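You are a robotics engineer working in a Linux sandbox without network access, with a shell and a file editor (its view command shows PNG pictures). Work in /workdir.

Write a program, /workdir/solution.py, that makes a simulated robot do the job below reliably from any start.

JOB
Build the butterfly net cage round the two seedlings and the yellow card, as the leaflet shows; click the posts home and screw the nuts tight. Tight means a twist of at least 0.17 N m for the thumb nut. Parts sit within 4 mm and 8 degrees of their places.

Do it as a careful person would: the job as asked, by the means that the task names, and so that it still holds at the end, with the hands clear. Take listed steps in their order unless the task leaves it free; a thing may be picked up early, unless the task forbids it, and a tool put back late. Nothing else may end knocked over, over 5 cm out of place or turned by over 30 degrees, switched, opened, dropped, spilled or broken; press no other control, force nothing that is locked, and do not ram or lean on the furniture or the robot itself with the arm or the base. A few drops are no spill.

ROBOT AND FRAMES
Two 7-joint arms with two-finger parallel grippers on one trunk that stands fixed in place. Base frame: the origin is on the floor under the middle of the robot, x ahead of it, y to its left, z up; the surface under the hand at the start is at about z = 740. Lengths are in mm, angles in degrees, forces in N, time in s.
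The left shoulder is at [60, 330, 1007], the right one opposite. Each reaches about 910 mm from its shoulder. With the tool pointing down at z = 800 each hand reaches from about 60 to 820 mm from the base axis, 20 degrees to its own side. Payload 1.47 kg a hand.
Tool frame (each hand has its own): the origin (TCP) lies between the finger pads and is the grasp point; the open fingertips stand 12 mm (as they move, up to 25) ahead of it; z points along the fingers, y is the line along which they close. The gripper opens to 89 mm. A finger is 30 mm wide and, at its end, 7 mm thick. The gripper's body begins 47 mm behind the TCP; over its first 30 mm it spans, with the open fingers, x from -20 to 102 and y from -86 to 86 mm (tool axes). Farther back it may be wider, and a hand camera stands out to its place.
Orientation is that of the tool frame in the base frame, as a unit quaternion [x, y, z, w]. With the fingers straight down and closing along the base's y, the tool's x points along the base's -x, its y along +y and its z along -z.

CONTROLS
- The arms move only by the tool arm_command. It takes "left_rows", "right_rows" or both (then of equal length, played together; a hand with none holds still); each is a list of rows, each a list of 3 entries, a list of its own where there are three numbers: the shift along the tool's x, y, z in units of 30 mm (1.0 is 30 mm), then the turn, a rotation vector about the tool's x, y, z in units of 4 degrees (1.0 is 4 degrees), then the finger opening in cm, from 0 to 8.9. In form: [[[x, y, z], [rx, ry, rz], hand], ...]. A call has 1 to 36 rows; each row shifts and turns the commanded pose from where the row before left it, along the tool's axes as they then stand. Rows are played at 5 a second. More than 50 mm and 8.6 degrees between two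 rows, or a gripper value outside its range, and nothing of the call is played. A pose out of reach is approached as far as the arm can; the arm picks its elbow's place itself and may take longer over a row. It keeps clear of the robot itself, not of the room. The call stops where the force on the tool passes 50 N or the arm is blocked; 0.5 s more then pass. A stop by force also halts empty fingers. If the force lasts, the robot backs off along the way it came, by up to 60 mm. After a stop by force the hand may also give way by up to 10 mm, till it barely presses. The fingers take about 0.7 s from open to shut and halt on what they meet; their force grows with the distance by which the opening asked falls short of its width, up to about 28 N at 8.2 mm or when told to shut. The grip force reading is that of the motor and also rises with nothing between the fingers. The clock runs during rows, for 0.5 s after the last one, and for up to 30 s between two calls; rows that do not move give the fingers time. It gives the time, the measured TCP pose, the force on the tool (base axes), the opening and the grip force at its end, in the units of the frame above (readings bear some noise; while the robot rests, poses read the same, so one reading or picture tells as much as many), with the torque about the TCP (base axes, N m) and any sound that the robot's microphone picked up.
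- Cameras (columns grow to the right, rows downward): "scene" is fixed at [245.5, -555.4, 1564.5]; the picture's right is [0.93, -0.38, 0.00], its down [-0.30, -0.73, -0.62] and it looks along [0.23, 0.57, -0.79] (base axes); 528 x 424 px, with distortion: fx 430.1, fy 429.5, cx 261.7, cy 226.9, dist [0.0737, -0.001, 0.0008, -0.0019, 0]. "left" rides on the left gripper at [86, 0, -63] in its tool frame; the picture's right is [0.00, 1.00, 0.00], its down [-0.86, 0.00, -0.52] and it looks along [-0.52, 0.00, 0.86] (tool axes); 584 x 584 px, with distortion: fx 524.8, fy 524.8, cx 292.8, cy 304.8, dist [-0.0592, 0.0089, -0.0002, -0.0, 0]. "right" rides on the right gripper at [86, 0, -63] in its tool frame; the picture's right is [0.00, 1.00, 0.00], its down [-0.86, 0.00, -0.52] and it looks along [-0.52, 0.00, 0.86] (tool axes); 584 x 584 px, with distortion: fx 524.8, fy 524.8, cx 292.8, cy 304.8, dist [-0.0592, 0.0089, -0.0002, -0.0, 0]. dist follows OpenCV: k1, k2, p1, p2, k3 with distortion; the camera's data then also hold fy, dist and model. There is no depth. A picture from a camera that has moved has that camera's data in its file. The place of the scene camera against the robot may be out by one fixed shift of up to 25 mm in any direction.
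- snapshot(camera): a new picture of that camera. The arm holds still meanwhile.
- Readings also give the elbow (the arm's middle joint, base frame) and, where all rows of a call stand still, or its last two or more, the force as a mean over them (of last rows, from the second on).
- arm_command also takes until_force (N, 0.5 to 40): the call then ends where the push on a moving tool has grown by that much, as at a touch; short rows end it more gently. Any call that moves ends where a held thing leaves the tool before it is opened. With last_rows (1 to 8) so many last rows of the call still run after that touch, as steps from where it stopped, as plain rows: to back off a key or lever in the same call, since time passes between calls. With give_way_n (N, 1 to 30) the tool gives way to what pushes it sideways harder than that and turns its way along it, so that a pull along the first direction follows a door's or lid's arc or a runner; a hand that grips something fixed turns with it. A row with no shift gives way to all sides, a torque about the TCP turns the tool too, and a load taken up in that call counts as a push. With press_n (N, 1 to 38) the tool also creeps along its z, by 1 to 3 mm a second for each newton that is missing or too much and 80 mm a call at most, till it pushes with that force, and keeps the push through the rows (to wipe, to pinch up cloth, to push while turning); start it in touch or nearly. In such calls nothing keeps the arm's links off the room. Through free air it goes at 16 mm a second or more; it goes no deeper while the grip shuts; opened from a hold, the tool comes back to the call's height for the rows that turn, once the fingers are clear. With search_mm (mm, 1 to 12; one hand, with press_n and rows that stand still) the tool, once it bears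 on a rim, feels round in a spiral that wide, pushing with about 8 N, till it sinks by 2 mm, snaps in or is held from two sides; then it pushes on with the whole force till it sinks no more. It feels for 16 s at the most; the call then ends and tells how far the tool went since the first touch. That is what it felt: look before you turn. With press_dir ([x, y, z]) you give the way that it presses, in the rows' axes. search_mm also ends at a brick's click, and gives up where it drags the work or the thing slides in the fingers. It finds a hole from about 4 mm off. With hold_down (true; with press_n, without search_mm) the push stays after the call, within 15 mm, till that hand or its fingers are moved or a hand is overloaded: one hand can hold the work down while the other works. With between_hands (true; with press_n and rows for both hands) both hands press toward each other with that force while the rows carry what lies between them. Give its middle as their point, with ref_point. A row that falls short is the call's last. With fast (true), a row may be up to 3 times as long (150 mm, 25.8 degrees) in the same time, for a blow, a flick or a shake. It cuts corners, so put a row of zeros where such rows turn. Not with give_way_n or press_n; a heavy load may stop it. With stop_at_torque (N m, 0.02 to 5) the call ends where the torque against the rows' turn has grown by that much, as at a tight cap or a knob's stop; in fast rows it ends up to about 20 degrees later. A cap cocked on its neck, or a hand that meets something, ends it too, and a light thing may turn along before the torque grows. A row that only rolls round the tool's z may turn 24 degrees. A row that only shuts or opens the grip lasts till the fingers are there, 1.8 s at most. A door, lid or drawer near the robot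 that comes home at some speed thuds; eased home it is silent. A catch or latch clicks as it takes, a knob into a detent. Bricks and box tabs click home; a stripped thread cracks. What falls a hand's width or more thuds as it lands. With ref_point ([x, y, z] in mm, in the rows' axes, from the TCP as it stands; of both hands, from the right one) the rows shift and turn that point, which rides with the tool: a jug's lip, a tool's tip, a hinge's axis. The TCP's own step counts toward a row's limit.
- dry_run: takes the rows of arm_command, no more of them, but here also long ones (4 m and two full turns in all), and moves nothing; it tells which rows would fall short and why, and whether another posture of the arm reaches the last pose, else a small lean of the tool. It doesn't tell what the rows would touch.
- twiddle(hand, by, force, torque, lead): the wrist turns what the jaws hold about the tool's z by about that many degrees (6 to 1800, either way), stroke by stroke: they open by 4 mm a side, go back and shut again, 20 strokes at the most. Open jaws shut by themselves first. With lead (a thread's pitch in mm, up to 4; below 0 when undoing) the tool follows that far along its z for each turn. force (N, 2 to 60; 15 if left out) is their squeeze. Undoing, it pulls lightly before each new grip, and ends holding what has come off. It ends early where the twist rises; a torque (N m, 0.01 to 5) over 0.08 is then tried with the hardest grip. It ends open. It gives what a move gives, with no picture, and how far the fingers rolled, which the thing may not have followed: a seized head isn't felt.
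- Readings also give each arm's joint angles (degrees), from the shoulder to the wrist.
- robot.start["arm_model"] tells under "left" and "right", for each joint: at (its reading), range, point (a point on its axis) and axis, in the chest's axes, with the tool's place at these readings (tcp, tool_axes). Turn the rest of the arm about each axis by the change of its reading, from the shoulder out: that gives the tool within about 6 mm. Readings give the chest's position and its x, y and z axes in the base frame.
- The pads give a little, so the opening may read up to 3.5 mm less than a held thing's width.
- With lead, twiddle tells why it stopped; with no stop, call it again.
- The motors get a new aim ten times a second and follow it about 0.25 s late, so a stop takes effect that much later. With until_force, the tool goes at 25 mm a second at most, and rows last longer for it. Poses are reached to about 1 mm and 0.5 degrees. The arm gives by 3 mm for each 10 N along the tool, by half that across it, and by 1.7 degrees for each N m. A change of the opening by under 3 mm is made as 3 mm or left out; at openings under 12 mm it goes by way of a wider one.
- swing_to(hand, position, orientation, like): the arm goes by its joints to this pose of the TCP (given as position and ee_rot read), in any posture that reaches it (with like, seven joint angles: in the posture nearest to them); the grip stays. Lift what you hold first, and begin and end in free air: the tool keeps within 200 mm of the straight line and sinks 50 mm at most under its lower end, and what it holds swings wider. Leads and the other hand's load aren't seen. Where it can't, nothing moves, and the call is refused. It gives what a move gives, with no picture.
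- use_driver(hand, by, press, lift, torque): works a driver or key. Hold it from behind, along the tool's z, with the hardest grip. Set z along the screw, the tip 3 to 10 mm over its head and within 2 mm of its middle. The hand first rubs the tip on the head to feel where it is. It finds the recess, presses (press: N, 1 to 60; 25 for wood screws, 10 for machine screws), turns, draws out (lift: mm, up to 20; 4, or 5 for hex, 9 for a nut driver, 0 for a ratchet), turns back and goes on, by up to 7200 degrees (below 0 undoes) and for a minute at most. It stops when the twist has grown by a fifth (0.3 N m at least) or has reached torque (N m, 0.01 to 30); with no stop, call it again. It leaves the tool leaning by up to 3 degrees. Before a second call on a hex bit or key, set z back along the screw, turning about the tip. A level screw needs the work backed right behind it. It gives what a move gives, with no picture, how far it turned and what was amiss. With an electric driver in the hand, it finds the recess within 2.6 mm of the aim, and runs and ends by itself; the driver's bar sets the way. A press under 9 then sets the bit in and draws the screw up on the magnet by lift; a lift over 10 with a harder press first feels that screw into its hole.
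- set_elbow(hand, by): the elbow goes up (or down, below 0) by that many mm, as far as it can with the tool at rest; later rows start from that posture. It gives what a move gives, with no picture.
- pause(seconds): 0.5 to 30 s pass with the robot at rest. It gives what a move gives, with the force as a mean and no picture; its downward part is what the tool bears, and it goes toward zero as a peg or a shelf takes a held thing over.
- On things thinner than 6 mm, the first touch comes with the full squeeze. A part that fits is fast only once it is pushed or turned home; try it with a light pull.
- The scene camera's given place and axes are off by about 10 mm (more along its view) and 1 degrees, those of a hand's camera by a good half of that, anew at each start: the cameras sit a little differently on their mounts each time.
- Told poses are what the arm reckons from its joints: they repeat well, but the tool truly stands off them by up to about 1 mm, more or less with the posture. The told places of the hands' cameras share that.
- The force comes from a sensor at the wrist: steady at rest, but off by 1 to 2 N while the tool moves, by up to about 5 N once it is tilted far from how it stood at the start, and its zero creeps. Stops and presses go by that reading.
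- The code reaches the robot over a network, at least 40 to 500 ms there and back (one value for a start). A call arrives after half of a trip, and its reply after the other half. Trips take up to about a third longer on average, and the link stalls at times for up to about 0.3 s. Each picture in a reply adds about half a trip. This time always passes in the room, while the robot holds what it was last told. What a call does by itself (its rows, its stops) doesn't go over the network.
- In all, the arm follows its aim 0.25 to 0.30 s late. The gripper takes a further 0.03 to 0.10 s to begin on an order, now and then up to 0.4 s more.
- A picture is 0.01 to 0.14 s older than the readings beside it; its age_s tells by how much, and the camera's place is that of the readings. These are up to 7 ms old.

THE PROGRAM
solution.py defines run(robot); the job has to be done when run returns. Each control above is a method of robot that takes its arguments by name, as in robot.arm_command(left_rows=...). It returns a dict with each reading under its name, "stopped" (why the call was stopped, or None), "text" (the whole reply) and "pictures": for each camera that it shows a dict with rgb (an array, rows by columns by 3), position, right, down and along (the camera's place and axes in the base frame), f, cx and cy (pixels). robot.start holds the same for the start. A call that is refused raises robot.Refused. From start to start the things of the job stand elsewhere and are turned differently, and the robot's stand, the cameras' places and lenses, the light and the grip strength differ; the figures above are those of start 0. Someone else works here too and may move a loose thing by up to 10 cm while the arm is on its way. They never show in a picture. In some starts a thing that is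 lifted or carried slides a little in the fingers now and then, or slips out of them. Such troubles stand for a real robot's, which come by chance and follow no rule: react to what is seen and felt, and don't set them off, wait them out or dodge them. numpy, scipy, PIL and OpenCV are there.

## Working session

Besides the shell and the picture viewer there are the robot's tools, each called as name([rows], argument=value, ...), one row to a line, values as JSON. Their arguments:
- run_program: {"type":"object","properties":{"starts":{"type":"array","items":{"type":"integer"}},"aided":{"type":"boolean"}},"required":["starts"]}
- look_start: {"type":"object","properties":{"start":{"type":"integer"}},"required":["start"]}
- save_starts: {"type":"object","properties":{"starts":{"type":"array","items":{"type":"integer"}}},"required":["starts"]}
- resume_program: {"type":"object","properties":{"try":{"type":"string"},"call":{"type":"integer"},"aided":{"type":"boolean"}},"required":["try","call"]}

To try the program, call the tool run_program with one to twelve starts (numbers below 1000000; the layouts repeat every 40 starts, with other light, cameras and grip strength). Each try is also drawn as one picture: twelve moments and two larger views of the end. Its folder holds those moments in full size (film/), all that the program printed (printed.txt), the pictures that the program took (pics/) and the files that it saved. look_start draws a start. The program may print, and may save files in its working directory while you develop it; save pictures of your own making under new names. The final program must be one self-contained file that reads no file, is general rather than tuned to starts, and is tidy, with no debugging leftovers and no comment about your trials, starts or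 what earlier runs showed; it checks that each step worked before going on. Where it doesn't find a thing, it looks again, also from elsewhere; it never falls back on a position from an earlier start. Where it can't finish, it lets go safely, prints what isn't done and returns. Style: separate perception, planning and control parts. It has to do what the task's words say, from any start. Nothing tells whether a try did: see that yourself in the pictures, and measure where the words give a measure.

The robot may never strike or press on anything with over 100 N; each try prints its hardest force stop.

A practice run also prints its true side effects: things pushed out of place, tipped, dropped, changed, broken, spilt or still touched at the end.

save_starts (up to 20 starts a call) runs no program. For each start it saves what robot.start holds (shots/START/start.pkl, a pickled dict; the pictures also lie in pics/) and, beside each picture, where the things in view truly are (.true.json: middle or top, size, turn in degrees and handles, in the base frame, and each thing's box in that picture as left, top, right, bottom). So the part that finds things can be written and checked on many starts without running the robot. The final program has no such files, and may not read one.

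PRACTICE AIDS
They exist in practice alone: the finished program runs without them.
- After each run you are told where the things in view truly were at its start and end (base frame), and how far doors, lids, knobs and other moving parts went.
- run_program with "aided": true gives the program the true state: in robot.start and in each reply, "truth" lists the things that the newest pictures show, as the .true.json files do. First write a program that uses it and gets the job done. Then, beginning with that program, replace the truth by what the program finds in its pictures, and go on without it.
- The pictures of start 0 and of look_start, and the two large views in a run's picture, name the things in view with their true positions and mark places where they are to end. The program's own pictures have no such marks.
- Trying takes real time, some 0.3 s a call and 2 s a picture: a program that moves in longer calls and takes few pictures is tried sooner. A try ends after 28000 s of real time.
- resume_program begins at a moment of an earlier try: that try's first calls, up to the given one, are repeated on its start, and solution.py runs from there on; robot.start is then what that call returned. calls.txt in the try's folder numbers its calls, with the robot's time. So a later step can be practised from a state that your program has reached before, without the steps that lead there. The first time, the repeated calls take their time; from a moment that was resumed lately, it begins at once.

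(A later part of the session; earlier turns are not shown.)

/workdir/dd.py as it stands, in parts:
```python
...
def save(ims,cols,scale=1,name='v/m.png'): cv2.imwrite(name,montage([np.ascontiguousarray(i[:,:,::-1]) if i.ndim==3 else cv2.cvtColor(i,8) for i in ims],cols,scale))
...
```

run_program(starts=[300,321,302,323,324,306,307,308,330,331,313,339])

```text
start 300: the program ran to its end; ended at 1849 s after 1245 calls; force stops 1, the hardest at 50 N; side effects: none; picture: runs/056_start300/film.png
truly, at the start (base frame, mm): yellow pest card middle [589.0, -285.0, 789.0], turned -90.0 degrees; cauliflower seedling middle [539.0, 270.0, 794.0], turned -90.0 degrees; cauliflower seedling middle [452.0, 458.0, 794.0], turned 34.0 degrees; long net panel middle [729.0, -190.0, 799.0], turned -90.0 degrees; long net panel middle [674.0, -190.0, 799.0], turned -90.0 degrees; short net panel middle [619.0, -155.0, 799.0], turned -90.0 degrees; short net panel middle [564.0, -155.0, 799.0], turned -90.0 degrees; net roof middle [679.0, 355.0, 771.0], turned -90.0 degrees; corner post middle [479.0, -90.0, 814.0], turned -90.0 degrees; corner post middle [479.0, -155.0, 814.0], turned -90.0 degrees; corner post middle [479.0, -220.0, 814.0], turned -90.0 degrees; corner post middle [479.0, -285.0, 814.0], turned -90.0 degrees; thumb nut middle [492.0, 362.0, 757.0], turned -25.0 degrees; thumb nut middle [431.0, 310.0, 757.0], turned 57.0 degrees; thumb nut middle [479.0, 193.0, 757.0], turned -103.0 degrees; thumb nut middle [559.0, 501.0, 757.0], turned -29.0 degrees
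truly, at the end (base frame, mm): yellow pest card middle [619.0, 77.0, 794.0], turned 178.0 degrees; cauliflower seedling middle [621.0, 127.0, 799.0], turned -31.0 degrees; cauliflower seedling middle [618.0, 32.0, 799.0], turned -43.0 degrees; long net panel middle [558.0, 81.0, 817.0], turned -92.0 degrees; long net panel middle [679.0, 79.0, 817.0], turned -92.0 degrees; short net panel middle [615.0, -14.0, 817.0], turned 178.0 degrees; short net panel middle [622.0, 175.0, 817.0], turned -2.0 degrees; net roof middle [620.0, 81.0, 881.0], turned -92.0 degrees; corner post middle [676.0, -16.0, 820.0], turned -92.0 degrees; corner post middle [681.0, 173.0, 820.0], turned -2.0 degrees; corner post middle [561.0, 177.0, 820.0], turned -91.0 degrees; corner post middle [556.0, -13.0, 820.0], turned -91.0 degrees; thumb nut middle [561.0, 177.0, 880.0], turned -24.0 degrees; thumb nut middle [676.0, -16.0, 880.0], turned -3.0 degrees; thumb nut middle [556.0, -13.0, 880.0], turned 101.0 degrees
The cage is built.

start 321: the program ran to its end; ended at 2110 s after 1286 calls; force stops 1, the hardest at 50 N; side effects: none; picture: runs/056_start321/film.png
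truly, at the start (base frame, mm): yellow pest card middle [639.0, -235.0, 789.0], turned -90.0 degrees; cauliflower seedling middle [589.0, 320.0, 794.0], turned -90.0 degrees; cauliflower seedling middle [589.0, 410.0, 794.0], turned -50.0 degrees; long net panel middle [779.0, -140.0, 799.0], turned -90.0 degrees; long net panel middle [724.0, -140.0, 799.0], turned -90.0 degrees; short net panel middle [669.0, -105.0, 799.0], turned -90.0 degrees; short net panel middle [614.0, -105.0, 799.0], turned -90.0 degrees; net roof middle [729.0, 405.0, 771.0], turned -90.0 degrees; corner post middle [529.0, -40.0, 814.0], turned -90.0 degrees; corner post middle [529.0, -105.0, 814.0], turned -90.0 degrees; corner post middle [529.0, -170.0, 814.0], turned -90.0 degrees; corner post middle [529.0, -235.0, 814.0], turned -90.0 degrees; thumb nut middle [513.0, 444.0, 757.0], turned -8.0 degrees; thumb nut middle [459.0, 513.0, 750.0], turned 51.0 degrees; thumb nut middle [592.0, 499.0, 757.0], turned 8.0 degrees; thumb nut middle [456.0, 188.0, 747.0], turned -133.0 degrees
truly, at the end (base frame, mm): yellow pest card middle [664.0, 134.0, 794.0], turned 178.0 degrees; cauliflower seedling middle [665.0, 184.0, 799.0], turned -31.0 degrees; cauliflower seedling middle [662.0, 90.0, 799.0], turned -157.0 degrees; long net panel middle [603.0, 139.0, 817.0], turned -92.0 degrees; long net panel middle [723.0, 136.0, 818.0], turned -92.0 degrees; short net panel middle [660.0, 43.0, 818.0], turned 178.0 degrees; short net panel middle [666.0, 232.0, 817.0], turned -1.0 degrees; net roof middle [663.0, 138.0, 881.0], turned -92.0 degrees; corner post middle [721.0, 41.0, 820.0], turned -92.0 degrees; corner post middle [726.0, 231.0, 820.0], turned -2.0 degrees; corner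 post middle [606.0, 234.0, 820.0], turned -1.0 degrees; corner post middle [601.0, 44.0, 820.0], turned -91.0 degrees; thumb nut middle [726.0, 231.0, 880.0], turned -33.0 degrees; thumb nut middle [601.0, 44.0, 880.0], turned -39.0 degrees; thumb nut middle [721.0, 41.0, 880.0], turned -76.0 degrees; thumb nut middle [606.0, 234.0, 879.0], turned -148.0 degrees
Planning again: a long panel has to be taken in another way.
The cage is built.

start 302: the program ran to its end; ended at 2101 s after 1163 calls; force stops 1, the hardest at 50 N; side effects: none; picture: runs/056_start302/film.png
truly, at the start (base frame, mm): yellow pest card middle [489.0, -435.0, 789.0], turned -90.0 degrees; cauliflower seedling middle [446.0, 107.0, 794.0], turned 78.0 degrees; cauliflower seedling middle [353.0, -87.0, 794.0], turned -12.0 degrees; long net panel middle [629.0, -340.0, 799.0], turned -90.0 degrees; long net panel middle [574.0, -340.0, 799.0], turned -90.0 degrees; short net panel middle [519.0, -305.0, 799.0], turned -90.0 degrees; short net panel middle [464.0, -305.0, 799.0], turned -90.0 degrees; net roof middle [579.0, 205.0, 771.0], turned -90.0 degrees; corner post middle [379.0, -240.0, 814.0], turned -90.0 degrees; corner post middle [379.0, -305.0, 814.0], turned -90.0 degrees; corner post middle [379.0, -370.0, 814.0], turned -90.0 degrees; corner post middle [379.0, -435.0, 814.0], turned -90.0 degrees; thumb nut middle [408.0, 216.0, 757.0], turned -156.0 degrees; thumb nut middle [359.0, 283.0, 757.0], turned 71.0 degrees; thumb nut middle [381.0, 38.0, 757.0], turned 156.0 degrees; thumb nut middle [331.0, 331.0, 757.0], turned -170.0 degrees
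truly, at the end (base frame, mm): yellow pest card middle [514.0, -67.0, 794.0], turned -2.0 degrees; cauliflower seedling middle [516.0, -23.0, 799.0], turned 91.0 degrees; cauliflower seedling middle [514.0, -117.0, 799.0], turned -13.0 degrees; long net panel middle [454.0, -68.0, 817.0], turned 88.0 degrees; long net panel middle [574.0, -71.0, 817.0], turned 88.0 degrees; short net panel middle [511.0, -164.0, 817.0], turned 178.0 degrees; short net panel middle [518.0, 25.0, 817.0], turned 178.0 degrees; net roof middle [515.0, -70.0, 881.0], turned -92.0 degrees; corner post middle [577.0, 24.0, 820.0], turned -2.0 degrees; corner post middle [452.0, -163.0, 820.0], turned -92.0 degrees; corner post middle [457.0, 27.0, 820.0], turned 88.0 degrees; thumb nut middle [577.0, 24.0, 880.0], turned 19.0 degrees; thumb nut middle [457.0, 27.0, 879.0], turned 139.0 degrees
The cage is built.

start 323: the program ran to its end; ended at 2002 s after 1212 calls; force stops 1, the hardest at 50 N; side effects: none; picture: runs/056_start323/film.png
truly, at the start (base frame, mm): yellow pest card middle [639.0, -235.0, 789.0], turned -90.0 degrees; cauliflower seedling middle [611.0, 297.0, 794.0], turned 77.0 degrees; cauliflower seedling middle [522.0, 246.0, 794.0], turned -76.0 degrees; long net panel middle [779.0, -140.0, 799.0], turned -90.0 degrees; long net panel middle [724.0, -140.0, 799.0], turned -90.0 degrees; short net panel middle [669.0, -105.0, 799.0], turned -90.0 degrees; short net panel middle [614.0, -105.0, 799.0], turned -90.0 degrees; net roof middle [729.0, 405.0, 771.0], turned -90.0 degrees; corner post middle [529.0, -40.0, 814.0], turned -90.0 degrees; corner post middle [529.0, -105.0, 814.0], turned -90.0 degrees; corner post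 middle [529.0, -170.0, 814.0], turned -90.0 degrees; corner post middle [529.0, -235.0, 814.0], turned -90.0 degrees; thumb nut middle [470.0, 347.0, 757.0], turned 178.0 degrees; thumb nut middle [454.0, 228.0, 747.0], turned -9.0 degrees; thumb nut middle [570.0, 409.0, 757.0], turned 39.0 degrees; cage base middle [664.0, 130.0, 759.0], turned -90.0 degrees
truly, at the end (base frame, mm): yellow pest card middle [662.0, 135.0, 794.0], turned 178.0 degrees; cauliflower seedling middle [664.0, 183.0, 799.0], turned 135.0 degrees; cauliflower seedling middle [661.0, 88.0, 799.0], turned -123.0 degrees; long net panel middle [602.0, 137.0, 817.0], turned -92.0 degrees; long net panel middle [721.0, 134.0, 817.0], turned -92.0 degrees; short net panel middle [658.0, 40.0, 817.0], turned 179.0 degrees; short net panel middle [665.0, 231.0, 817.0], turned -2.0 degrees; net roof middle [661.0, 136.0, 881.0], turned -92.0 degrees; corner post middle [719.0, 39.0, 820.0], turned -92.0 degrees; corner post middle [725.0, 228.0, 820.0], turned -2.0 degrees; corner post middle [605.0, 232.0, 820.0], turned -2.0 degrees; corner post middle [599.0, 42.0, 820.0], turned -92.0 degrees; thumb nut middle [605.0, 232.0, 880.0], turned 48.0 degrees; thumb nut middle [725.0, 228.0, 880.0], turned 168.0 degrees; thumb nut middle [599.0, 42.0, 880.0], turned -136.0 degrees; thumb nut middle [719.0, 39.0, 880.0], turned -32.0 degrees
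Trying again: the thumb nut is not in the fingers.
Planning again: a thumb nut is not where it was.
The cage is built.

start 324: the program ran to its end; ended at 1951 s after 1168 calls; force stops 1, the hardest at 54 N; side effects: none; picture: runs/056_start324/film.png
truly, at the start (base frame, mm): yellow pest card middle [639.0, -385.0, 789.0], turned -90.0 degrees; cauliflower seedling middle [589.0, 170.0, 794.0], turned -90.0 degrees; cauliflower seedling middle [494.0, 395.0, 794.0], turned -90.0 degrees; long net panel middle [779.0, -290.0, 799.0], turned -90.0 degrees; long net panel middle [724.0, -290.0, 799.0], turned -90.0 degrees; short net panel middle [669.0, -255.0, 799.0], turned -90.0 degrees; short net panel middle [614.0, -255.0, 799.0], turned -90.0 degrees; net roof middle [729.0, 255.0, 771.0], turned -90.0 degrees; corner post middle [529.0, -190.0, 814.0], turned -90.0 degrees; corner post middle [529.0, -255.0, 814.0], turned -90.0 degrees; corner post middle [529.0, -320.0, 814.0], turned -90.0 degrees; corner post middle [529.0, -385.0, 814.0], turned -90.0 degrees; thumb nut middle [528.0, -81.0, 757.0], turned -153.0 degrees; thumb nut middle [524.0, 102.0, 757.0], turned 86.0 degrees; thumb nut middle [602.0, 346.0, 757.0], turned -60.0 degrees; thumb nut middle [498.0, 163.0, 757.0], turned -157.0 degrees
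truly, at the end (base frame, mm): yellow pest card middle [666.0, -24.0, 794.0], turned -2.0 degrees; cauliflower seedling middle [665.0, -68.0, 799.0], turned -152.0 degrees; cauliflower seedling middle [669.0, 25.0, 799.0], turned -46.0 degrees; long net panel middle [607.0, -19.0, 817.0], turned -92.0 degrees; long net panel middle [727.0, -22.0, 817.0], turned -92.0 degrees; short net panel middle [663.0, -116.0, 817.0], turned 179.0 degrees; short net panel middle [670.0, 74.0, 817.0], turned 179.0 degrees; net roof middle [667.0, -21.0, 881.0], turned -92.0 degrees; corner post middle [724.0, -118.0, 820.0], turned 178.0 degrees; corner post middle [729.0, 72.0, 820.0], turned -1.0 degrees; corner post middle [609.0, 76.0, 820.0], turned -1.0 degrees; corner post middle [604.0, -114.0, 820.0], turned -1.0 degrees; thumb nut middle [604.0, -114.0, 879.0], turned -11.0 degrees; thumb nut middle [609.0, 76.0, 880.0], turned 76.0 degrees; thumb nut middle [729.0, 72.0, 880.0], turned -91.0 degrees; thumb nut middle [724.0, -118.0, 880.0], turned 110.0 degrees
The cage is built.

start 306: the program ran to its end; ended at 2758 s after 1282 calls; force stops 1, the hardest at 50 N; side effects: none; picture: runs/056_start306/film.png
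truly, at the start (base frame, mm): yellow pest card middle [439.0, -335.0, 789.0], turned -90.0 degrees; cauliflower seedling middle [389.0, 220.0, 794.0], turned -90.0 degrees; cauliflower seedling middle [389.0, 310.0, 794.0], turned -50.0 degrees; long net panel middle [579.0, -240.0, 799.0], turned -90.0 degrees; long net panel middle [524.0, -240.0, 799.0], turned -90.0 degrees; short net panel middle [469.0, -205.0, 799.0], turned -90.0 degrees; short net panel middle [414.0, -205.0, 799.0], turned -90.0 degrees; net roof middle [529.0, 305.0, 771.0], turned -90.0 degrees; corner post middle [329.0, -140.0, 814.0], turned -90.0 degrees; corner post middle [329.0, -205.0, 814.0], turned -90.0 degrees; corner post middle [329.0, -270.0, 814.0], turned -90.0 degrees; corner post middle [329.0, -335.0, 814.0], turned -90.0 degrees; thumb nut middle [329.0, 486.0, 752.0], turned -175.0 degrees; thumb nut middle [307.0, -7.0, 757.0], turned 41.0 degrees; thumb nut middle [299.0, 147.0, 757.0], turned -99.0 degrees; thumb nut middle [276.0, 381.0, 757.0], turned 93.0 degrees
truly, at the end (base frame, mm): yellow pest card middle [474.0, 39.0, 794.0], turned -3.0 degrees; cauliflower seedling middle [470.0, -9.0, 799.0], turned -108.0 degrees; cauliflower seedling middle [477.0, 86.0, 799.0], turned -40.0 degrees; long net panel middle [413.0, 41.0, 817.0], turned -93.0 degrees; long net panel middle [533.0, 37.0, 818.0], turned -93.0 degrees; short net panel middle [479.0, 135.0, 817.0], turned -3.0 degrees; short net panel middle [469.0, -55.0, 818.0], turned -3.0 degrees; net roof middle [473.0, 39.0, 881.0], turned -93.0 degrees; corner post middle [418.0, 137.0, 820.0], turned -2.0 degrees; corner post middle [409.0, -53.0, 820.0], turned -93.0 degrees; corner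 post middle [528.0, -59.0, 820.0], turned -93.0 degrees; corner post middle [538.0, 131.0, 820.0], turned -3.0 degrees; thumb nut middle [528.0, -59.0, 880.0], turned -21.0 degrees; thumb nut middle [409.0, -53.0, 880.0], turned 29.0 degrees; thumb nut middle [538.0, 131.0, 880.0], turned -147.0 degrees; thumb nut middle [418.0, 137.0, 879.0], turned 47.0 degrees
Planning again: a thumb nut is not where it was.
Planning again: a thumb nut is not where it was.
The cage is built.

start 307: the program ran to its end; ended at 2233 s after 1205 calls; force stops 0; side effects: none; picture: runs/056_start307/film.png
truly, at the start (base frame, mm): yellow pest card middle [539.0, -285.0, 789.0], turned -90.0 degrees; cauliflower seedling middle [514.0, 247.0, 794.0], turned 89.0 degrees; cauliflower seedling middle [442.0, 555.0, 763.0], turned 32.0 degrees; long net panel middle [679.0, -190.0, 799.0], turned -90.0 degrees; long net panel middle [624.0, -190.0, 799.0], turned -90.0 degrees; short net panel middle [569.0, -155.0, 799.0], turned -90.0 degrees; short net panel middle [514.0, -155.0, 799.0], turned -90.0 degrees; net roof middle [629.0, 355.0, 771.0], turned -90.0 degrees; corner post middle [429.0, -90.0, 814.0], turned -90.0 degrees; corner post middle [429.0, -155.0, 814.0], turned -90.0 degrees; corner post middle [429.0, -220.0, 814.0], turned -90.0 degrees; corner post middle [429.0, -285.0, 814.0], turned -90.0 degrees; thumb nut middle [385.0, 229.0, 757.0], turned -2.0 degrees; thumb nut middle [388.0, 178.0, 757.0], turned 174.0 degrees; thumb nut middle [405.0, 430.0, 757.0], turned -150.0 degrees; thumb nut middle [406.0, 525.0, 752.0], turned 150.0 degrees
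truly, at the end (base frame, mm): yellow pest card middle [569.0, 79.0, 794.0], turned 178.0 degrees; cauliflower seedling middle [567.0, 32.0, 799.0], turned 41.0 degrees; long net panel middle [509.0, 81.0, 817.0], turned -92.0 degrees; long net panel middle [629.0, 78.0, 818.0], turned -92.0 degrees; short net panel middle [566.0, -16.0, 818.0], turned 179.0 degrees; short net panel middle [572.0, 174.0, 817.0], turned -2.0 degrees; net roof middle [569.0, 80.0, 881.0], turned -92.0 degrees; corner post middle [506.0, -15.0, 820.0], turned -92.0 degrees; corner post middle [631.0, 172.0, 820.0], turned -1.0 degrees; corner post middle [626.0, -18.0, 820.0], turned -1.0 degrees; corner post middle [511.0, 175.0, 820.0], turned -1.0 degrees; thumb nut middle [506.0, -15.0, 880.0], turned -100.0 degrees; thumb nut middle [511.0, 175.0, 879.0], turned 162.0 degrees; thumb nut middle [631.0, 172.0, 880.0], turned -178.0 degrees; thumb nut middle [626.0, -18.0, 880.0], turned 68.0 degrees
Planning again: a corner post is not where it was.
The cage is built.

start 308: the program ran to its end; ended at 2203 s after 1372 calls; force stops 0; side effects: none; picture: runs/056_start308/film.png
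truly, at the start (base frame, mm): yellow pest card middle [439.0, -285.0, 789.0], turned -90.0 degrees; cauliflower seedling middle [389.0, 270.0, 794.0], turned -90.0 degrees; cauliflower seedling middle [313.0, 287.0, 794.0], turned -117.0 degrees; long net panel middle [579.0, -190.0, 799.0], turned -90.0 degrees; long net panel middle [524.0, -190.0, 799.0], turned -90.0 degrees; short net panel middle [469.0, -155.0, 799.0], turned -90.0 degrees; short net panel middle [414.0, -155.0, 799.0], turned -90.0 degrees; net roof middle [529.0, 355.0, 771.0], turned -90.0 degrees; corner post middle [329.0, -90.0, 814.0], turned -90.0 degrees; corner post middle [329.0, -155.0, 814.0], turned -90.0 degrees; corner post middle [329.0, -220.0, 814.0], turned -90.0 degrees; corner post middle [329.0, -285.0, 814.0], turned -90.0 degrees; thumb nut middle [259.0, 381.0, 750.0], turned -111.0 degrees; thumb nut middle [291.0, 124.0, 757.0], turned -165.0 degrees; thumb nut middle [259.0, 201.0, 750.0], turned -62.0 degrees; thumb nut middle [343.0, 488.0, 757.0], turned 35.0 degrees
truly, at the end (base frame, mm): yellow pest card middle [466.0, 82.0, 794.0], turned 180.0 degrees; cauliflower seedling middle [463.0, 36.0, 799.0], turned -138.0 degrees; cauliflower seedling middle [467.0, 129.0, 799.0], turned -118.0 degrees; long net panel middle [406.0, 84.0, 817.0], turned -91.0 degrees; long net panel middle [526.0, 81.0, 818.0], turned -91.0 degrees; short net panel middle [462.0, -13.0, 818.0], turned -1.0 degrees; short net panel middle [467.0, 177.0, 817.0], turned -2.0 degrees; net roof middle [466.0, 81.0, 881.0], turned -91.0 degrees; corner post middle [403.0, -12.0, 820.0], turned -91.0 degrees; corner post middle [528.0, 175.0, 820.0], turned -1.0 degrees;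 corner post middle [408.0, 178.0, 820.0], turned -91.0 degrees; corner post middle [523.0, -15.0, 820.0], turned -91.0 degrees; thumb nut middle [523.0, -15.0, 880.0], turned -109.0 degrees; thumb nut middle [408.0, 178.0, 879.0], turned 155.0 degrees; thumb nut middle [528.0, 175.0, 880.0], turned -146.0 degrees; thumb nut middle [403.0, -12.0, 880.0], turned -126.0 degrees
Trying again: the left arm did not get there: stopped in row 10 (left hand): the held thing left the tool; the commanded pose is now the measured one.
Planning again: a corner post is not where it was.
The cage is built.

start 330: the program ran to its end; ended at 2288 s after 1301 calls; force stops 1, the hardest at 50 N; side effects: none; picture: runs/056_start330/film.png
truly, at the start (base frame, mm): yellow pest card middle [639.0, -335.0, 789.0], turned -90.0 degrees; cauliflower seedling middle [596.0, 201.0, 794.0], turned 76.0 degrees; cauliflower seedling middle [596.0, 504.0, 764.0], turned -41.0 degrees; long net panel middle [779.0, -240.0, 799.0], turned -90.0 degrees; long net panel middle [724.0, -240.0, 799.0], turned -90.0 degrees; short net panel middle [669.0, -205.0, 799.0], turned -90.0 degrees; short net panel middle [614.0, -205.0, 799.0], turned -90.0 degrees; net roof middle [729.0, 305.0, 771.0], turned -90.0 degrees; corner post middle [529.0, -140.0, 814.0], turned -90.0 degrees; corner post middle [529.0, -205.0, 814.0], turned -90.0 degrees; corner post middle [529.0, -270.0, 814.0], turned -90.0 degrees; corner post middle [529.0, -335.0, 814.0], turned -90.0 degrees; thumb nut middle [529.0, 312.0, 757.0], turned 118.0 degrees; thumb nut middle [776.0, 165.0, 757.0], turned -21.0 degrees; thumb nut middle [603.0, 355.0, 757.0], turned -174.0 degrees;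 thumb nut middle [471.0, 65.0, 757.0], turned 34.0 degrees
truly, at the end (base frame, mm): yellow pest card middle [681.0, 33.0, 794.0], turned -7.0 degrees; cauliflower seedling middle [687.0, 80.0, 799.0], turned 143.0 degrees; cauliflower seedling middle [674.0, -14.0, 799.0], turned 98.0 degrees; long net panel middle [621.0, 39.0, 817.0], turned -97.0 degrees; long net panel middle [740.0, 26.0, 818.0], turned -97.0 degrees; short net panel middle [693.0, 127.0, 817.0], turned 174.0 degrees; short net panel middle [669.0, -61.0, 818.0], turned 173.0 degrees; net roof middle [682.0, 33.0, 881.0], turned -97.0 degrees; corner post middle [752.0, 120.0, 820.0], turned -7.0 degrees; corner post middle [729.0, -69.0, 820.0], turned 173.0 degrees; corner post middle [632.0, 134.0, 819.0], turned -97.0 degrees; corner post middle [610.0, -54.0, 820.0], turned -97.0 degrees; thumb nut middle [752.0, 120.0, 880.0], turned 103.0 degrees; thumb nut middle [632.0, 134.0, 879.0], turned -2.0 degrees; thumb nut middle [610.0, -54.0, 880.0], turned 71.0 degrees; thumb nut middle [729.0, -69.0, 880.0], turned -12.0 degrees
The cage is built.

start 331: the program ran to its end; ended at 2047 s after 1243 calls; force stops 1, the hardest at 51 N; side effects: none; picture: runs/056_start331/film.png
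truly, at the start (base frame, mm): yellow pest card middle [639.0, -385.0, 789.0], turned -90.0 degrees; cauliflower seedling middle [589.0, 170.0, 794.0], turned -90.0 degrees; cauliflower seedling middle [589.0, 356.0, 794.0], turned -33.0 degrees; long net panel middle [779.0, -290.0, 799.0], turned -90.0 degrees; long net panel middle [724.0, -290.0, 799.0], turned -90.0 degrees; short net panel middle [669.0, -255.0, 799.0], turned -90.0 degrees; short net panel middle [614.0, -255.0, 799.0], turned -90.0 degrees; net roof middle [729.0, 255.0, 771.0], turned -90.0 degrees; corner post middle [529.0, -190.0, 814.0], turned -90.0 degrees; corner post middle [529.0, -255.0, 814.0], turned -90.0 degrees; corner post middle [529.0, -320.0, 814.0], turned -90.0 degrees; corner post middle [529.0, -385.0, 814.0], turned -90.0 degrees; thumb nut middle [457.0, 88.0, 750.0], turned 82.0 degrees; thumb nut middle [485.0, 132.0, 757.0], turned -177.0 degrees; thumb nut middle [471.0, 28.0, 757.0], turned 153.0 degrees; thumb nut middle [524.0, 407.0, 757.0], turned 169.0 degrees
truly, at the end (base frame, mm): yellow pest card middle [669.0, -9.0, 794.0], turned -1.0 degrees; cauliflower seedling middle [669.0, 35.0, 799.0], turned -17.0 degrees; cauliflower seedling middle [668.0, -58.0, 799.0], turned -110.0 degrees; long net panel middle [609.0, -10.0, 817.0], turned -91.0 degrees; long net panel middle [729.0, -13.0, 818.0], turned -91.0 degrees; short net panel middle [671.0, 83.0, 817.0], turned 179.0 degrees; short net panel middle [666.0, -106.0, 818.0], turned 179.0 degrees; net roof middle [669.0, -11.0, 881.0], turned -91.0 degrees; corner post middle [730.0, 82.0, 820.0], turned -1.0 degrees; corner post middle [607.0, -106.0, 820.0], turned -91.0 degrees;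 corner post middle [610.0, 84.0, 819.0], turned 89.0 degrees; thumb nut middle [607.0, -106.0, 880.0], turned 45.0 degrees; thumb nut middle [610.0, 84.0, 879.0], turned 175.0 degrees; thumb nut middle [730.0, 82.0, 879.0], turned 92.0 degrees
The cage is built.

start 313: the program ran to its end; ended at 1849 s after 1103 calls; force stops 1, the hardest at 70 N; side effects: none; picture: runs/056_start313/film.png
truly, at the start (base frame, mm): yellow pest card middle [539.0, -335.0, 789.0], turned -90.0 degrees; cauliflower seedling middle [489.0, 220.0, 794.0], turned -90.0 degrees; cauliflower seedling middle [474.0, 451.0, 794.0], turned -164.0 degrees; long net panel middle [679.0, -240.0, 799.0], turned -90.0 degrees; long net panel middle [624.0, -240.0, 799.0], turned -90.0 degrees; short net panel middle [569.0, -205.0, 799.0], turned -90.0 degrees; short net panel middle [514.0, -205.0, 799.0], turned -90.0 degrees; net roof middle [629.0, 305.0, 771.0], turned -90.0 degrees; corner post middle [429.0, -140.0, 814.0], turned -90.0 degrees; corner post middle [429.0, -205.0, 814.0], turned -90.0 degrees; corner post middle [429.0, -270.0, 814.0], turned -90.0 degrees; corner post middle [429.0, -335.0, 814.0], turned -90.0 degrees; thumb nut middle [420.0, 270.0, 757.0], turned 71.0 degrees; thumb nut middle [416.0, 148.0, 757.0], turned -77.0 degrees; thumb nut middle [410.0, 19.0, 757.0], turned -12.0 degrees; thumb nut middle [528.0, 304.0, 757.0], turned -9.0 degrees
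truly, at the end (base frame, mm): yellow pest card middle [571.0, 33.0, 794.0], turned -2.0 degrees; cauliflower seedling middle [570.0, -14.0, 799.0], turned -137.0 degrees; cauliflower seedling middle [574.0, 80.0, 799.0], turned -121.0 degrees; long net panel middle [512.0, 36.0, 817.0], turned -92.0 degrees; long net panel middle [630.0, 32.0, 817.0], turned -92.0 degrees; short net panel middle [575.0, 129.0, 817.0], turned -2.0 degrees; short net panel middle [568.0, -60.0, 817.0], turned 178.0 degrees; net roof middle [571.0, 34.0, 881.0], turned -92.0 degrees; corner post middle [628.0, -63.0, 820.0], turned -92.0 degrees; corner post middle [634.0, 127.0, 820.0], turned -2.0 degrees; corner post middle [514.0, 131.0, 820.0], turned -91.0 degrees; corner post middle [508.0, -59.0, 820.0], turned -92.0 degrees; thumb nut middle [508.0, -59.0, 879.0], turned -38.0 degrees; thumb nut middle [628.0, -63.0, 880.0], turned 174.0 degrees; thumb nut middle [514.0, 131.0, 879.0], turned -41.0 degrees; thumb nut middle [634.0, 127.0, 880.0], turned -23.0 degrees
The cage is built.

start 339: the program ran to its end; ended at 1937 s after 1289 calls; force stops 1, the hardest at 50 N; side effects: none; picture: runs/056_start339/film.png
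truly, at the start (base frame, mm): yellow pest card middle [639.0, -335.0, 789.0], turned -90.0 degrees; cauliflower seedling middle [558.0, 200.0, 794.0], turned -36.0 degrees; cauliflower seedling middle [527.0, 451.0, 794.0], turned -63.0 degrees; long net panel middle [779.0, -240.0, 799.0], turned -90.0 degrees; long net panel middle [724.0, -240.0, 799.0], turned -90.0 degrees; short net panel middle [669.0, -205.0, 799.0], turned -90.0 degrees; short net panel middle [614.0, -205.0, 799.0], turned -90.0 degrees; net roof middle [729.0, 305.0, 771.0], turned -90.0 degrees; corner post middle [529.0, -140.0, 814.0], turned -90.0 degrees; corner post middle [529.0, -205.0, 814.0], turned -90.0 degrees; corner post middle [529.0, -270.0, 814.0], turned -90.0 degrees; corner post middle [529.0, -335.0, 814.0], turned -90.0 degrees; thumb nut middle [476.0, 198.0, 757.0], turned -76.0 degrees; thumb nut middle [502.0, 313.0, 757.0], turned -85.0 degrees; thumb nut middle [474.0, 94.0, 757.0], turned -121.0 degrees; thumb nut middle [595.0, 388.0, 757.0], turned 156.0 degrees
truly, at the end (base frame, mm): yellow pest card middle [658.0, 20.0, 794.0], turned -5.0 degrees; cauliflower seedling middle [654.0, -30.0, 799.0], turned -104.0 degrees; cauliflower seedling middle [663.0, 64.0, 799.0], turned -23.0 degrees; long net panel middle [597.0, 22.0, 817.0], turned -95.0 degrees; long net panel middle [718.0, 13.0, 818.0], turned -95.0 degrees; short net panel middle [666.0, 113.0, 817.0], turned 175.0 degrees; short net panel middle [651.0, -77.0, 818.0], turned 175.0 degrees; net roof middle [657.0, 17.0, 881.0], turned -95.0 degrees; corner post middle [725.0, 107.0, 820.0], turned -5.0 degrees; corner post middle [590.0, -73.0, 820.0], turned 85.0 degrees; corner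 post middle [710.0, -82.0, 820.0], turned 175.0 degrees; corner post middle [606.0, 117.0, 820.0], turned -5.0 degrees; thumb nut middle [725.0, 107.0, 880.0], turned -71.0 degrees; thumb nut middle [606.0, 117.0, 879.0], turned -66.0 degrees; thumb nut middle [710.0, -82.0, 880.0], turned 158.0 degrees; thumb nut middle [590.0, -73.0, 880.0], turned 28.0 degrees
Trying again: the right arm did not get there: stopped in row 7 (right hand): the held thing left the tool; the commanded pose is now the measured one.
The cage is built.
```

```bash
cd /workdir; ls runs/056_start302 runs/056_start302/film; ls runs/056_start302/pics | tail -12; tail -15 runs/056_start302/calls.txt | cut -c1-260
```

```text
runs/056_start302:
calls.txt
film
film.png
pics
printed.txt
solution.py

runs/056_start302/film:
00_0s.png
01_47s.png
02_95s.png
03_201s.png
04_321s.png
05_498s.png
06_688s.png
07_850s.png
08_1053s.png
09_1445s.png
10_1779s.png
11_2101s.png
839_right.json
839_right.png
845_right.json
845_right.png
944_left.json
944_left.png
966_left.json
966_left.png
983_left.json
983_left.png
990_left.json
990_left.png
1149 2076.9 s arm_command
1150 2079.5 s arm_command
1151 2080.9 s arm_command
1152 2082.2 s arm_command
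1153 2083.4 s arm_command
1154 2084.7 s arm_command
1155 2085.9 s arm_command
1156 2087.2 s arm_command
1157 2088.4 s arm_command
1158 2089.6 s arm_command
1159 2090.9 s arm_command
1160 2092.1 s arm_command
1161 2093.5 s arm_command
1162 2094.6 s arm_command
1163 2100.8 s arm_command
```

View /workdir/runs/056_start302/film.png

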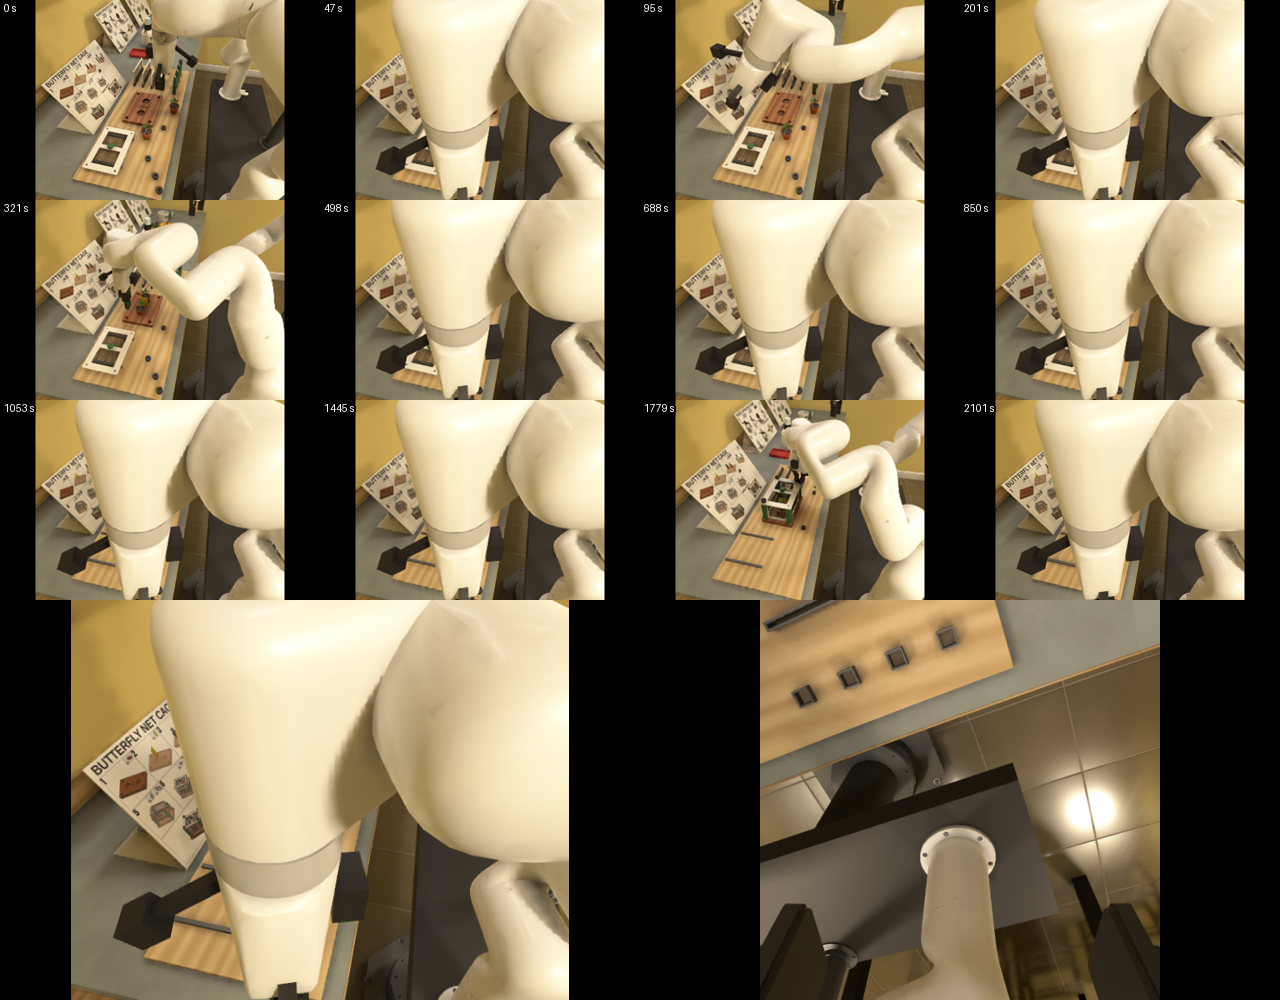

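```bash
cd /workdir; for s in 300 302 307 331; do echo == $s; ls runs/056_start$s/pics/*.png | xargs -n1 basename | sort -n | tail -8 | tr '\n' ' '; echo; tail -1 runs/056_start$s/calls.txt; done; cmp solution.py runs/056_start302/solution.py && echo same; cp solution.py sol_056.py; cat mkres.py; sed -n 1,400p src/g_job.py | grep -n "def \|class "
```

```text
== 300
1043_left.png 1064_left.png 1078_left.png 1084_left.png 1175_left.png 1197_left.png 1213_left.png 1221_right.png 
1245 1849.0 s arm_command
== 302
944_left.png 966_left.png 983_left.png 990_left.png 1099_right.png 1121_right.png 1139_right.png 1147_left.png 
1163 2100.8 s arm_command
== 307
1011_right.png 1026_right.png 1038_right.png 1046_left.png 1142_left.png 1158_left.png 1175_left.png 1181_left.png 
1205 2233.2 s arm_command
== 331
1060_right.png 1078_right.png 1084_right.png 1179_left.png 1184_left.png 1201_left.png 1217_left.png 1223_left.png 
1243 2046.9 s arm_command
same
# python3 mkres.py RUN CALL body.py  -> solution.py that restores the state kept at CALL and runs body(bench, builder, K)
import sys,pickle,glob,base64,os,zlib
run,call,body=sys.argv[1],int(sys.argv[2]),sys.argv[3]
K=pickle.load(open(glob.glob('runs/'+run+'/kept.pkl')[0],'rb'))
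k=[k for k in K if k['call']<=call][-1]; print(k['tag'],k['call'],k['kind'])
k=dict(k,view=None,truth=None,tool=k['view']['tool'])
tail='''
import base64,zlib
K=pickle.loads(zlib.decompress(base64.b64decode(%r)))
KINDS={k.name:k for k in NEEDED}
def restore(robot):
    start=dict(robot.start); start['pictures']={s:robot.snapshot(camera=s)['pictures'][s] for s in ('left','right')}
    class R:
        def __getattr__(self,n): return getattr(robot,n)
    r=R(); r.start=start
    bench=Bench(r); DEV['bench']=bench
    for s,a in bench.arms.items(): a.eye.__dict__.update(K['eyes'][s]); a.order=a.opening
    s=K['scene']
    bench.scene=Scene(rigid(s['base']),s['board'],[(KINDS[n].holder,p) for n,p in s['holders']],[Part(KINDS[n],p) for n,p in s['loose']],
        [(KINDS[n],min(dict(LEAFLET)[KINDS[n]],key=lambda q:distance(p,q))) for n,p in s['built']])
    return bench,Builder(bench)
def run(robot):
    try: body(*restore(robot))
    except Exception:
        note(traceback.format_exc()); print(traceback.format_exc()[-700:])
    pickle.dump(DEV['kept'], open('kept.pkl', 'wb'))
'''%base64.b64encode(zlib.compress(pickle.dumps(k)))
open('/tmp/tail_res.py','w').write(tail)
os.system('python3 build.py /tmp/tail_res.py '+body)
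19:class Moved(Mishap):
23:class Bench:
26:    def __init__(self, robot):
31:    def heights(self):
36:    def way_over(self, arm, goal, heights):
40:    def travel(self, arm, goal):
47:    def rest(self, arm):
54:    def unwind(self, arm, goal):
63:    def make_room(self, arm):
68:    def go_over(self, arm, goal):
82:    def go_to(self, arm, goal):
86:    def look_at(self, arm, target, away, like=None, opening=OPEN):
98:    def nearest_arms(self, point):
101:    def any_look_at(self, target, away, first=None, like=None):
108:    def learn_eye(self, arm):
128:    def survey(self):
142:    def missing(self, kind):
146:    def add_parts(self, views):
151:    def add_part(self, part):
158:    def search(self, kind, near, count=None, within=1000):
172:    def look_round(self, kind, place, count):
186:    def examine(self, part, arm, like):
213:    def locate_cage(self, view, others=()):
226:    def find_cage(self, arm):
235:    def look_at_cage(self, arm, seat, away=260, like=None):
246:class Builder:
249:    def __init__(self, bench):
257:    def arm(self):
260:    def can_do(self, move, heights):
269:    def choose(self, found):
281:    def holds(self):
285:    def check_hold(self):
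289:    def hold(self, held):
294:    def reach_down(self, arm, goal, careful):
307:    def confirm(self, move):
320:    def take(self, move):
335:    def lift_sheet(self):
343:    def goal(self):
347:    def height_left(self):
350:    def hover(self, entry):
365:    def aim(self, entry):
373:    def come_down_to(self, height, force):
381:    def sink(self, step):
387:    def plug_in(self, entry):
399:    def poke_in(self, entry):
```

```bash
cd /workdir; python3 - <<'E'
from PIL import Image, ImageDraw
L=[('300','1213_left'),('300','1221_right'),('302','1139_right'),('302','1147_left'),('307','1175_left'),('307','1181_left'),('331','1217_left'),('331','1223_left')]
W=Image.new('RGB',(4*440,2*440))
for i,(s,n) in enumerate(L):
    im=Image.open(f'runs/056_start{s}/pics/{n}.png').convert('RGB').resize((440,440))
    ImageDraw.Draw(im).text((5,5),s+' '+n,fill=(255,0,0))
    W.paste(im,((i//2)*440,(i%2)*440))
W.save('v/m.png')
E
sed -n 400,760p src/g_job.py
```

```text
        """Try a part at and beside its place until it passes the rim. A firm push on one end would swing a panel."""
        arm, how = self.arm, self.move.how
        self.pushed = self.move.part.kind in PANELS
        clear, force = (entry + STUD + 4, 2.5) if self.pushed else (entry + 3, how.push)
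        self.come_down_to(clear, force)
        for offset in how.pokes:
            aim = self.scene.base @ self.move.target @ shift(*offset) @ inverse(self.held)
            if self.height_left() < clear - 1:
                arm.follow([shift(z=clear - self.height_left()) @ arm.pose])
            arm.settle(shift(z=clear) @ aim)
            arm.feel_to(shift(z=max(entry - 12, 0)) @ aim, force, 2.5)
            note("poked", self.height_left(), offset)  # dev
            if self.height_left() < entry - PAST_RIM:
                break
        else:
            return
        for _ in range(3):
            self.sink(4.0 if self.height_left() > 10 else 2.0)
            if self.height_left() < self.move.drop + how.inside / 2:
                return
            arm.press(force, rows=5, give_way_n=1)
            note("pressed", self.height_left(), arm.reading("force"))  # dev

    def insert(self, entry, approach):
        """Set the held part into its target."""
        kind, drop, inside = self.move.part.kind, self.move.drop, self.move.how.inside
        for _ in range(3):
            approach(entry)
            if self.move.how.pokes:
                self.poke_in(entry)
            else:
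                self.plug_in(entry)
            if 3 < self.height_left() < inside and not drop:
                self.arm.press(6, give_way_n=1.5)
                note("pressed", self.height_left(), self.arm.reading("force"))  # dev
            self.check_hold()
            if self.height_left() < drop + inside:
                return
        raise Mishap(f"the {kind.name} does not go in")

    def let_go(self):
        self.arm.set_fingers(self.move.opening)
        self.hold(None)

    def click_home(self, snaps):
        """Push a post that is held in its socket until it clicks. Its stud bears on the palm."""
        arm, link = self.arm, self.bench.link
        home = (self.scene.base @ self.move.target @ self.move.grasp)[2, 3]
        if link.snaps == snaps:
            arm.feel_to(shift(z=home - 35 - arm.pose[2, 3]) @ arm.pose, 34 - max(arm.reading("force")[2], 0), 1.5)
            note("pushed", self.height_left(), arm.reading("force"), link.snaps - snaps)  # dev
        if link.snaps == snaps and arm.pose[2, 3] < home - 18:
            raise Mishap("a post gives way in the fingers")
        if link.snaps == snaps:
            arm.press(38, 15, give_way_n=1.5)
            note("pressed", self.height_left(), arm.reading("force"), link.snaps - snaps)  # dev
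        if link.snaps == snaps:
            arm.feel_to(shift(z=-4) @ arm.pose, 8, 0.5)
            note("pushed", self.height_left(), arm.reading("force"), link.snaps - snaps)  # dev
        if abs(arm.reading("force")[2]) > 8:
            arm.unload()
        if link.snaps == snaps:
            raise Mishap("a post does not click home")

    def set_down(self):
        """Stand the held part on the board, or in its holder."""
        kind = self.move.part.kind
        self.insert(kind.holder.box.top[0, 2] + 1 if kind.holder else 6, self.hover)
        self.let_go()
        self.scene.loose.append(Part(kind, self.scene.base @ self.move.target))

    def drag(self, parts, is_good):
        """Slide one of some parts to where is_good holds; returns whether one could be."""
        for part in parts:
            for side, tool, offset in drags(self.scene, part, is_good):
                arm = self.bench.arms[side]
                self.bench.make_room(arm)
                if arm.reaches(self.bench.way_over(arm, tool, self.bench.heights()), [tool, shift(*offset) @ tool]):
                    note("drag", side, offset, yaw_and_swing(tool))  # dev
                    arm.set_fingers(0)
                    self.bench.go_to(arm, shift(z=12) @ tool)
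                    self.scene.loose.remove(part)
                    if arm.feel_to(shift(z=-12) @ tool, 3, 2.0):
                        arm.wipe(offset, 4)
                    note("dragged", place_of(arm.pose) - place_of(tool), arm.reading("force"))  # dev
                    self.bench.search(part.kind, part.middle + offset)
                    return True
        return False

    def relocate(self, parts, is_good):
        """Get one of some parts to a place for which is_good holds, or nearer to that."""
        if parts[0].kind in SHEETS and self.drag(parts, is_good):
            return
        for look_again, part in itertools.product((False, True), parts):
            if look_again:
                self.bench.examine(part, self.bench.nearest_arms(part.middle)[0], None)
            move = self.choose(interim_moves(self.scene, part, is_good))
            if move:
                self.take(move)
                self.set_down()
                return
        if not self.drag(parts, can_be_picked):
            raise Mishap(f"no {parts[0].kind.name} can be got at")

    def put_back(self):
        """Put the held part back where it was, or look for it if it fell."""
        part = self.move.part
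        if self.holds():
            origin = inverse(self.scene.base) @ self.move.pick @ inverse(self.move.grasp)
            self.move = replace(self.move, target=origin, drop=0.0)
            try:
                return self.set_down()
            except Mishap as mishap:
                print(f"Putting it back failed: {mishap}.")
                note("PUT BACK FAILED", mishap)  # dev
        where = place_of(self.arm.pose @ self.held)
        if self.holds():
            self.arm.feel_to(shift(z=self.scene.ground(where) - where[2]) @ self.arm.pose, 4, 5.0)
        self.let_go()
        self.bench.search(part.kind, where)

    def recover(self):
        """After a mishap, get both hands empty and clear of the work."""
        try:
            if self.held is not None:
                self.put_back()
            for arm in self.bench.arms.values():
                if arm.opening > arm.order + 1.5:
                    arm.set_fingers(min(arm.opening + 15, OPEN))
                self.bench.rest(arm)
        except Mishap as mishap:
            print(f"Getting clear failed: {mishap}.")
            note("RECOVER FAILED", mishap)  # dev

    def attempt(self, step, *arguments):
        """Try a step until it is done; it returns False when it only came nearer to that."""
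        self.failed, effort = [], 0.0
        while effort < ATTEMPTS:
            try:
                if step(*arguments):
                    return
                effort += 0.4
            except Moved as mishap:
                print(f"Planning again: {mishap}.")
                note("MOVED", mishap)  # dev
                effort += 0.4
            except Mishap as mishap:
                print(f"Trying again: {mishap}.")
                note("MISHAP", mishap)  # dev
                effort += 1
                self.failed += [self.move] * bool(self.move)
                self.recover()
        raise Mishap("a step does not succeed")

    def loose(self, kind):
        if not any(part.kind is kind for part in self.scene.loose):
            self.bench.search(kind, place_of(self.scene.base))
        parts = [part for part in self.scene.loose if part.kind is kind]
        if not parts:
            raise Mishap(f"a {kind.name} is not to be found")
        return parts

    def fill_seat(self, kind, seat):
        """Put a part into a seat; returns False if one had to be stood elsewhere first."""
        def plan(parts):
            return self.choose(moves_to_seat(self.scene, parts, seat))

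        parts = self.loose(kind)
        for part in parts:
            if kind is not POST and is_at(part, self.scene.base @ seat):
                self.scene.loose.remove(part)
                self.scene.built.append((kind, seat))
                return True
        move = plan([part for part in parts if not is_upright(part)]) or plan(filter(is_upright, parts))
        if not move:
            self.relocate(parts, lambda scene, part: moves_to_seat(scene, [part], seat))
            return False
        if kind is ROOF:
            self.bench.look_at_cage(self.bench.arms[move.side], seat, 330, self.scene.base @ move.target @ move.grasp)
        self.take(move)
        snaps = self.bench.link.snaps
        self.insert(HANDLING[kind].entry, self.aim)
        if kind is POST:
            self.click_home(snaps)
        self.let_go()
        self.scene.built.append((kind, seat))
        return True

    def check_seat(self, kind, seat):
        """Look whether a part sits in its seat. If it is seen elsewhere, the seat counts as empty."""
        top = seat @ shift(z=HANDLING[kind].height)
        for like in (self.arm.pose @ turn(y=-15), None):
            view = self.bench.look_at_cage(self.arm, top, 330 if kind is ROOF else 240, like)
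            off, fit = fit_seated(kind, seat, view, self.scene)
            note("seated", kind.name, fit, place_of(off), turn_of(off))  # dev
            keep(view, "seated", self.scene, kind, None, seat)  # dev
            if fit.share > (0.3 if kind is SEEDLING else 0.55) and np.linalg.norm(place_of(off)[:2]) < 3.5:
                return
        if self.bench.search(kind, place_of(self.scene.base @ seat), 1, 330):
            self.vacate(seat)
            raise Mishap(f"the {kind.name} has not stayed in its seat")
        self.unseen.append(kind)

    def vacate(self, seat):
        self.scene.built = [entry for entry in self.scene.built if entry[1] is not seat]

    def tighten(self, seat):
        """Screw a nut down until it is tight."""
        for side, grasp, angle in stroke_plans(self.scene, seat)[:300:10]:
            arm, start = self.bench.arms[side], self.scene.base @ seat @ grasp
            arc = [turned_about(place_of(self.scene.base @ seat), (0, 0, -by), start) for by in range(0, angle + 1, 18)]
            self.bench.make_room(arm)
            if arm.reaches(self.bench.way_over(arm, start, self.bench.heights()), arc):
                break
        else:
            raise Mishap("no hand can turn a nut")
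        self.bench.look_at_cage(arm, seat @ shift(z=NUT_HEIGHT), 200, start)
        axis, start = place_of(self.scene.base @ seat), self.scene.base @ seat @ grasp
        note("tighten", side, angle, yaw_and_swing(start))  # dev
        arm.set_fingers(HANDLING[NUT].wide)
        self.reach_down(arm, start, 25)
        screwing = Screwing(arm, axis, start, angle)
        tight = screwing.run()
        note("tight", tight, screwing.twist())  # dev
        if not tight:
            raise Mishap("a nut does not get tight")

    def complete_seat(self, kind, seat):
        if not any(entry[1] is seat for entry in self.scene.built) and not self.fill_seat(kind, seat):
            return False
        self.check_seat(kind, seat)
        if kind is NUT:
            self.tighten(seat)
        return True

    def lay_out_nuts(self):
        """Stand a nut elsewhere if the finished cage would be in the way of taking it."""
        self.bench.search(NUT, place_of(self.scene.base))
        awkward = [part for part in self.scene.loose if part.kind is NUT and not stays_handy(self.scene, part)]
        if awkward:
            self.relocate(awkward, stays_handy)
        return not awkward

    def build(self):
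        for kind, seats in LEAFLET:
            if kind is POST:
                with suppress(Mishap):      # a nut that cannot be got at now gets more tries in its turn
                    self.attempt(self.lay_out_nuts)
            for seat in sorted(seats, key=lambda seat: -(self.scene.base @ seat)[0, 3]):
                self.unseen = []
                self.attempt(self.complete_seat, kind, seat)
                if not self.unseen:
                    yield kind


def run(robot):
    bench, left_to_do = Bench(robot), dict(NEEDED)
    start_dev(bench)  # dev
    try:
        bench.survey()
        for kind in Builder(bench).build():
            left_to_do[kind] -= 1
    except Mishap as mishap:
        print(f"Giving up: {mishap}.")
    for arm in bench.arms.values():
        try:
            bench.rest(arm)
        except Mishap as mishap:
            print(f"Not at rest: {mishap}.")
    undone = [f"{count} x {kind.name}" for kind, count in left_to_do.items() if count]
    print(f"Not done: {', '.join(undone)}." if undone else "The cage is built.")
```

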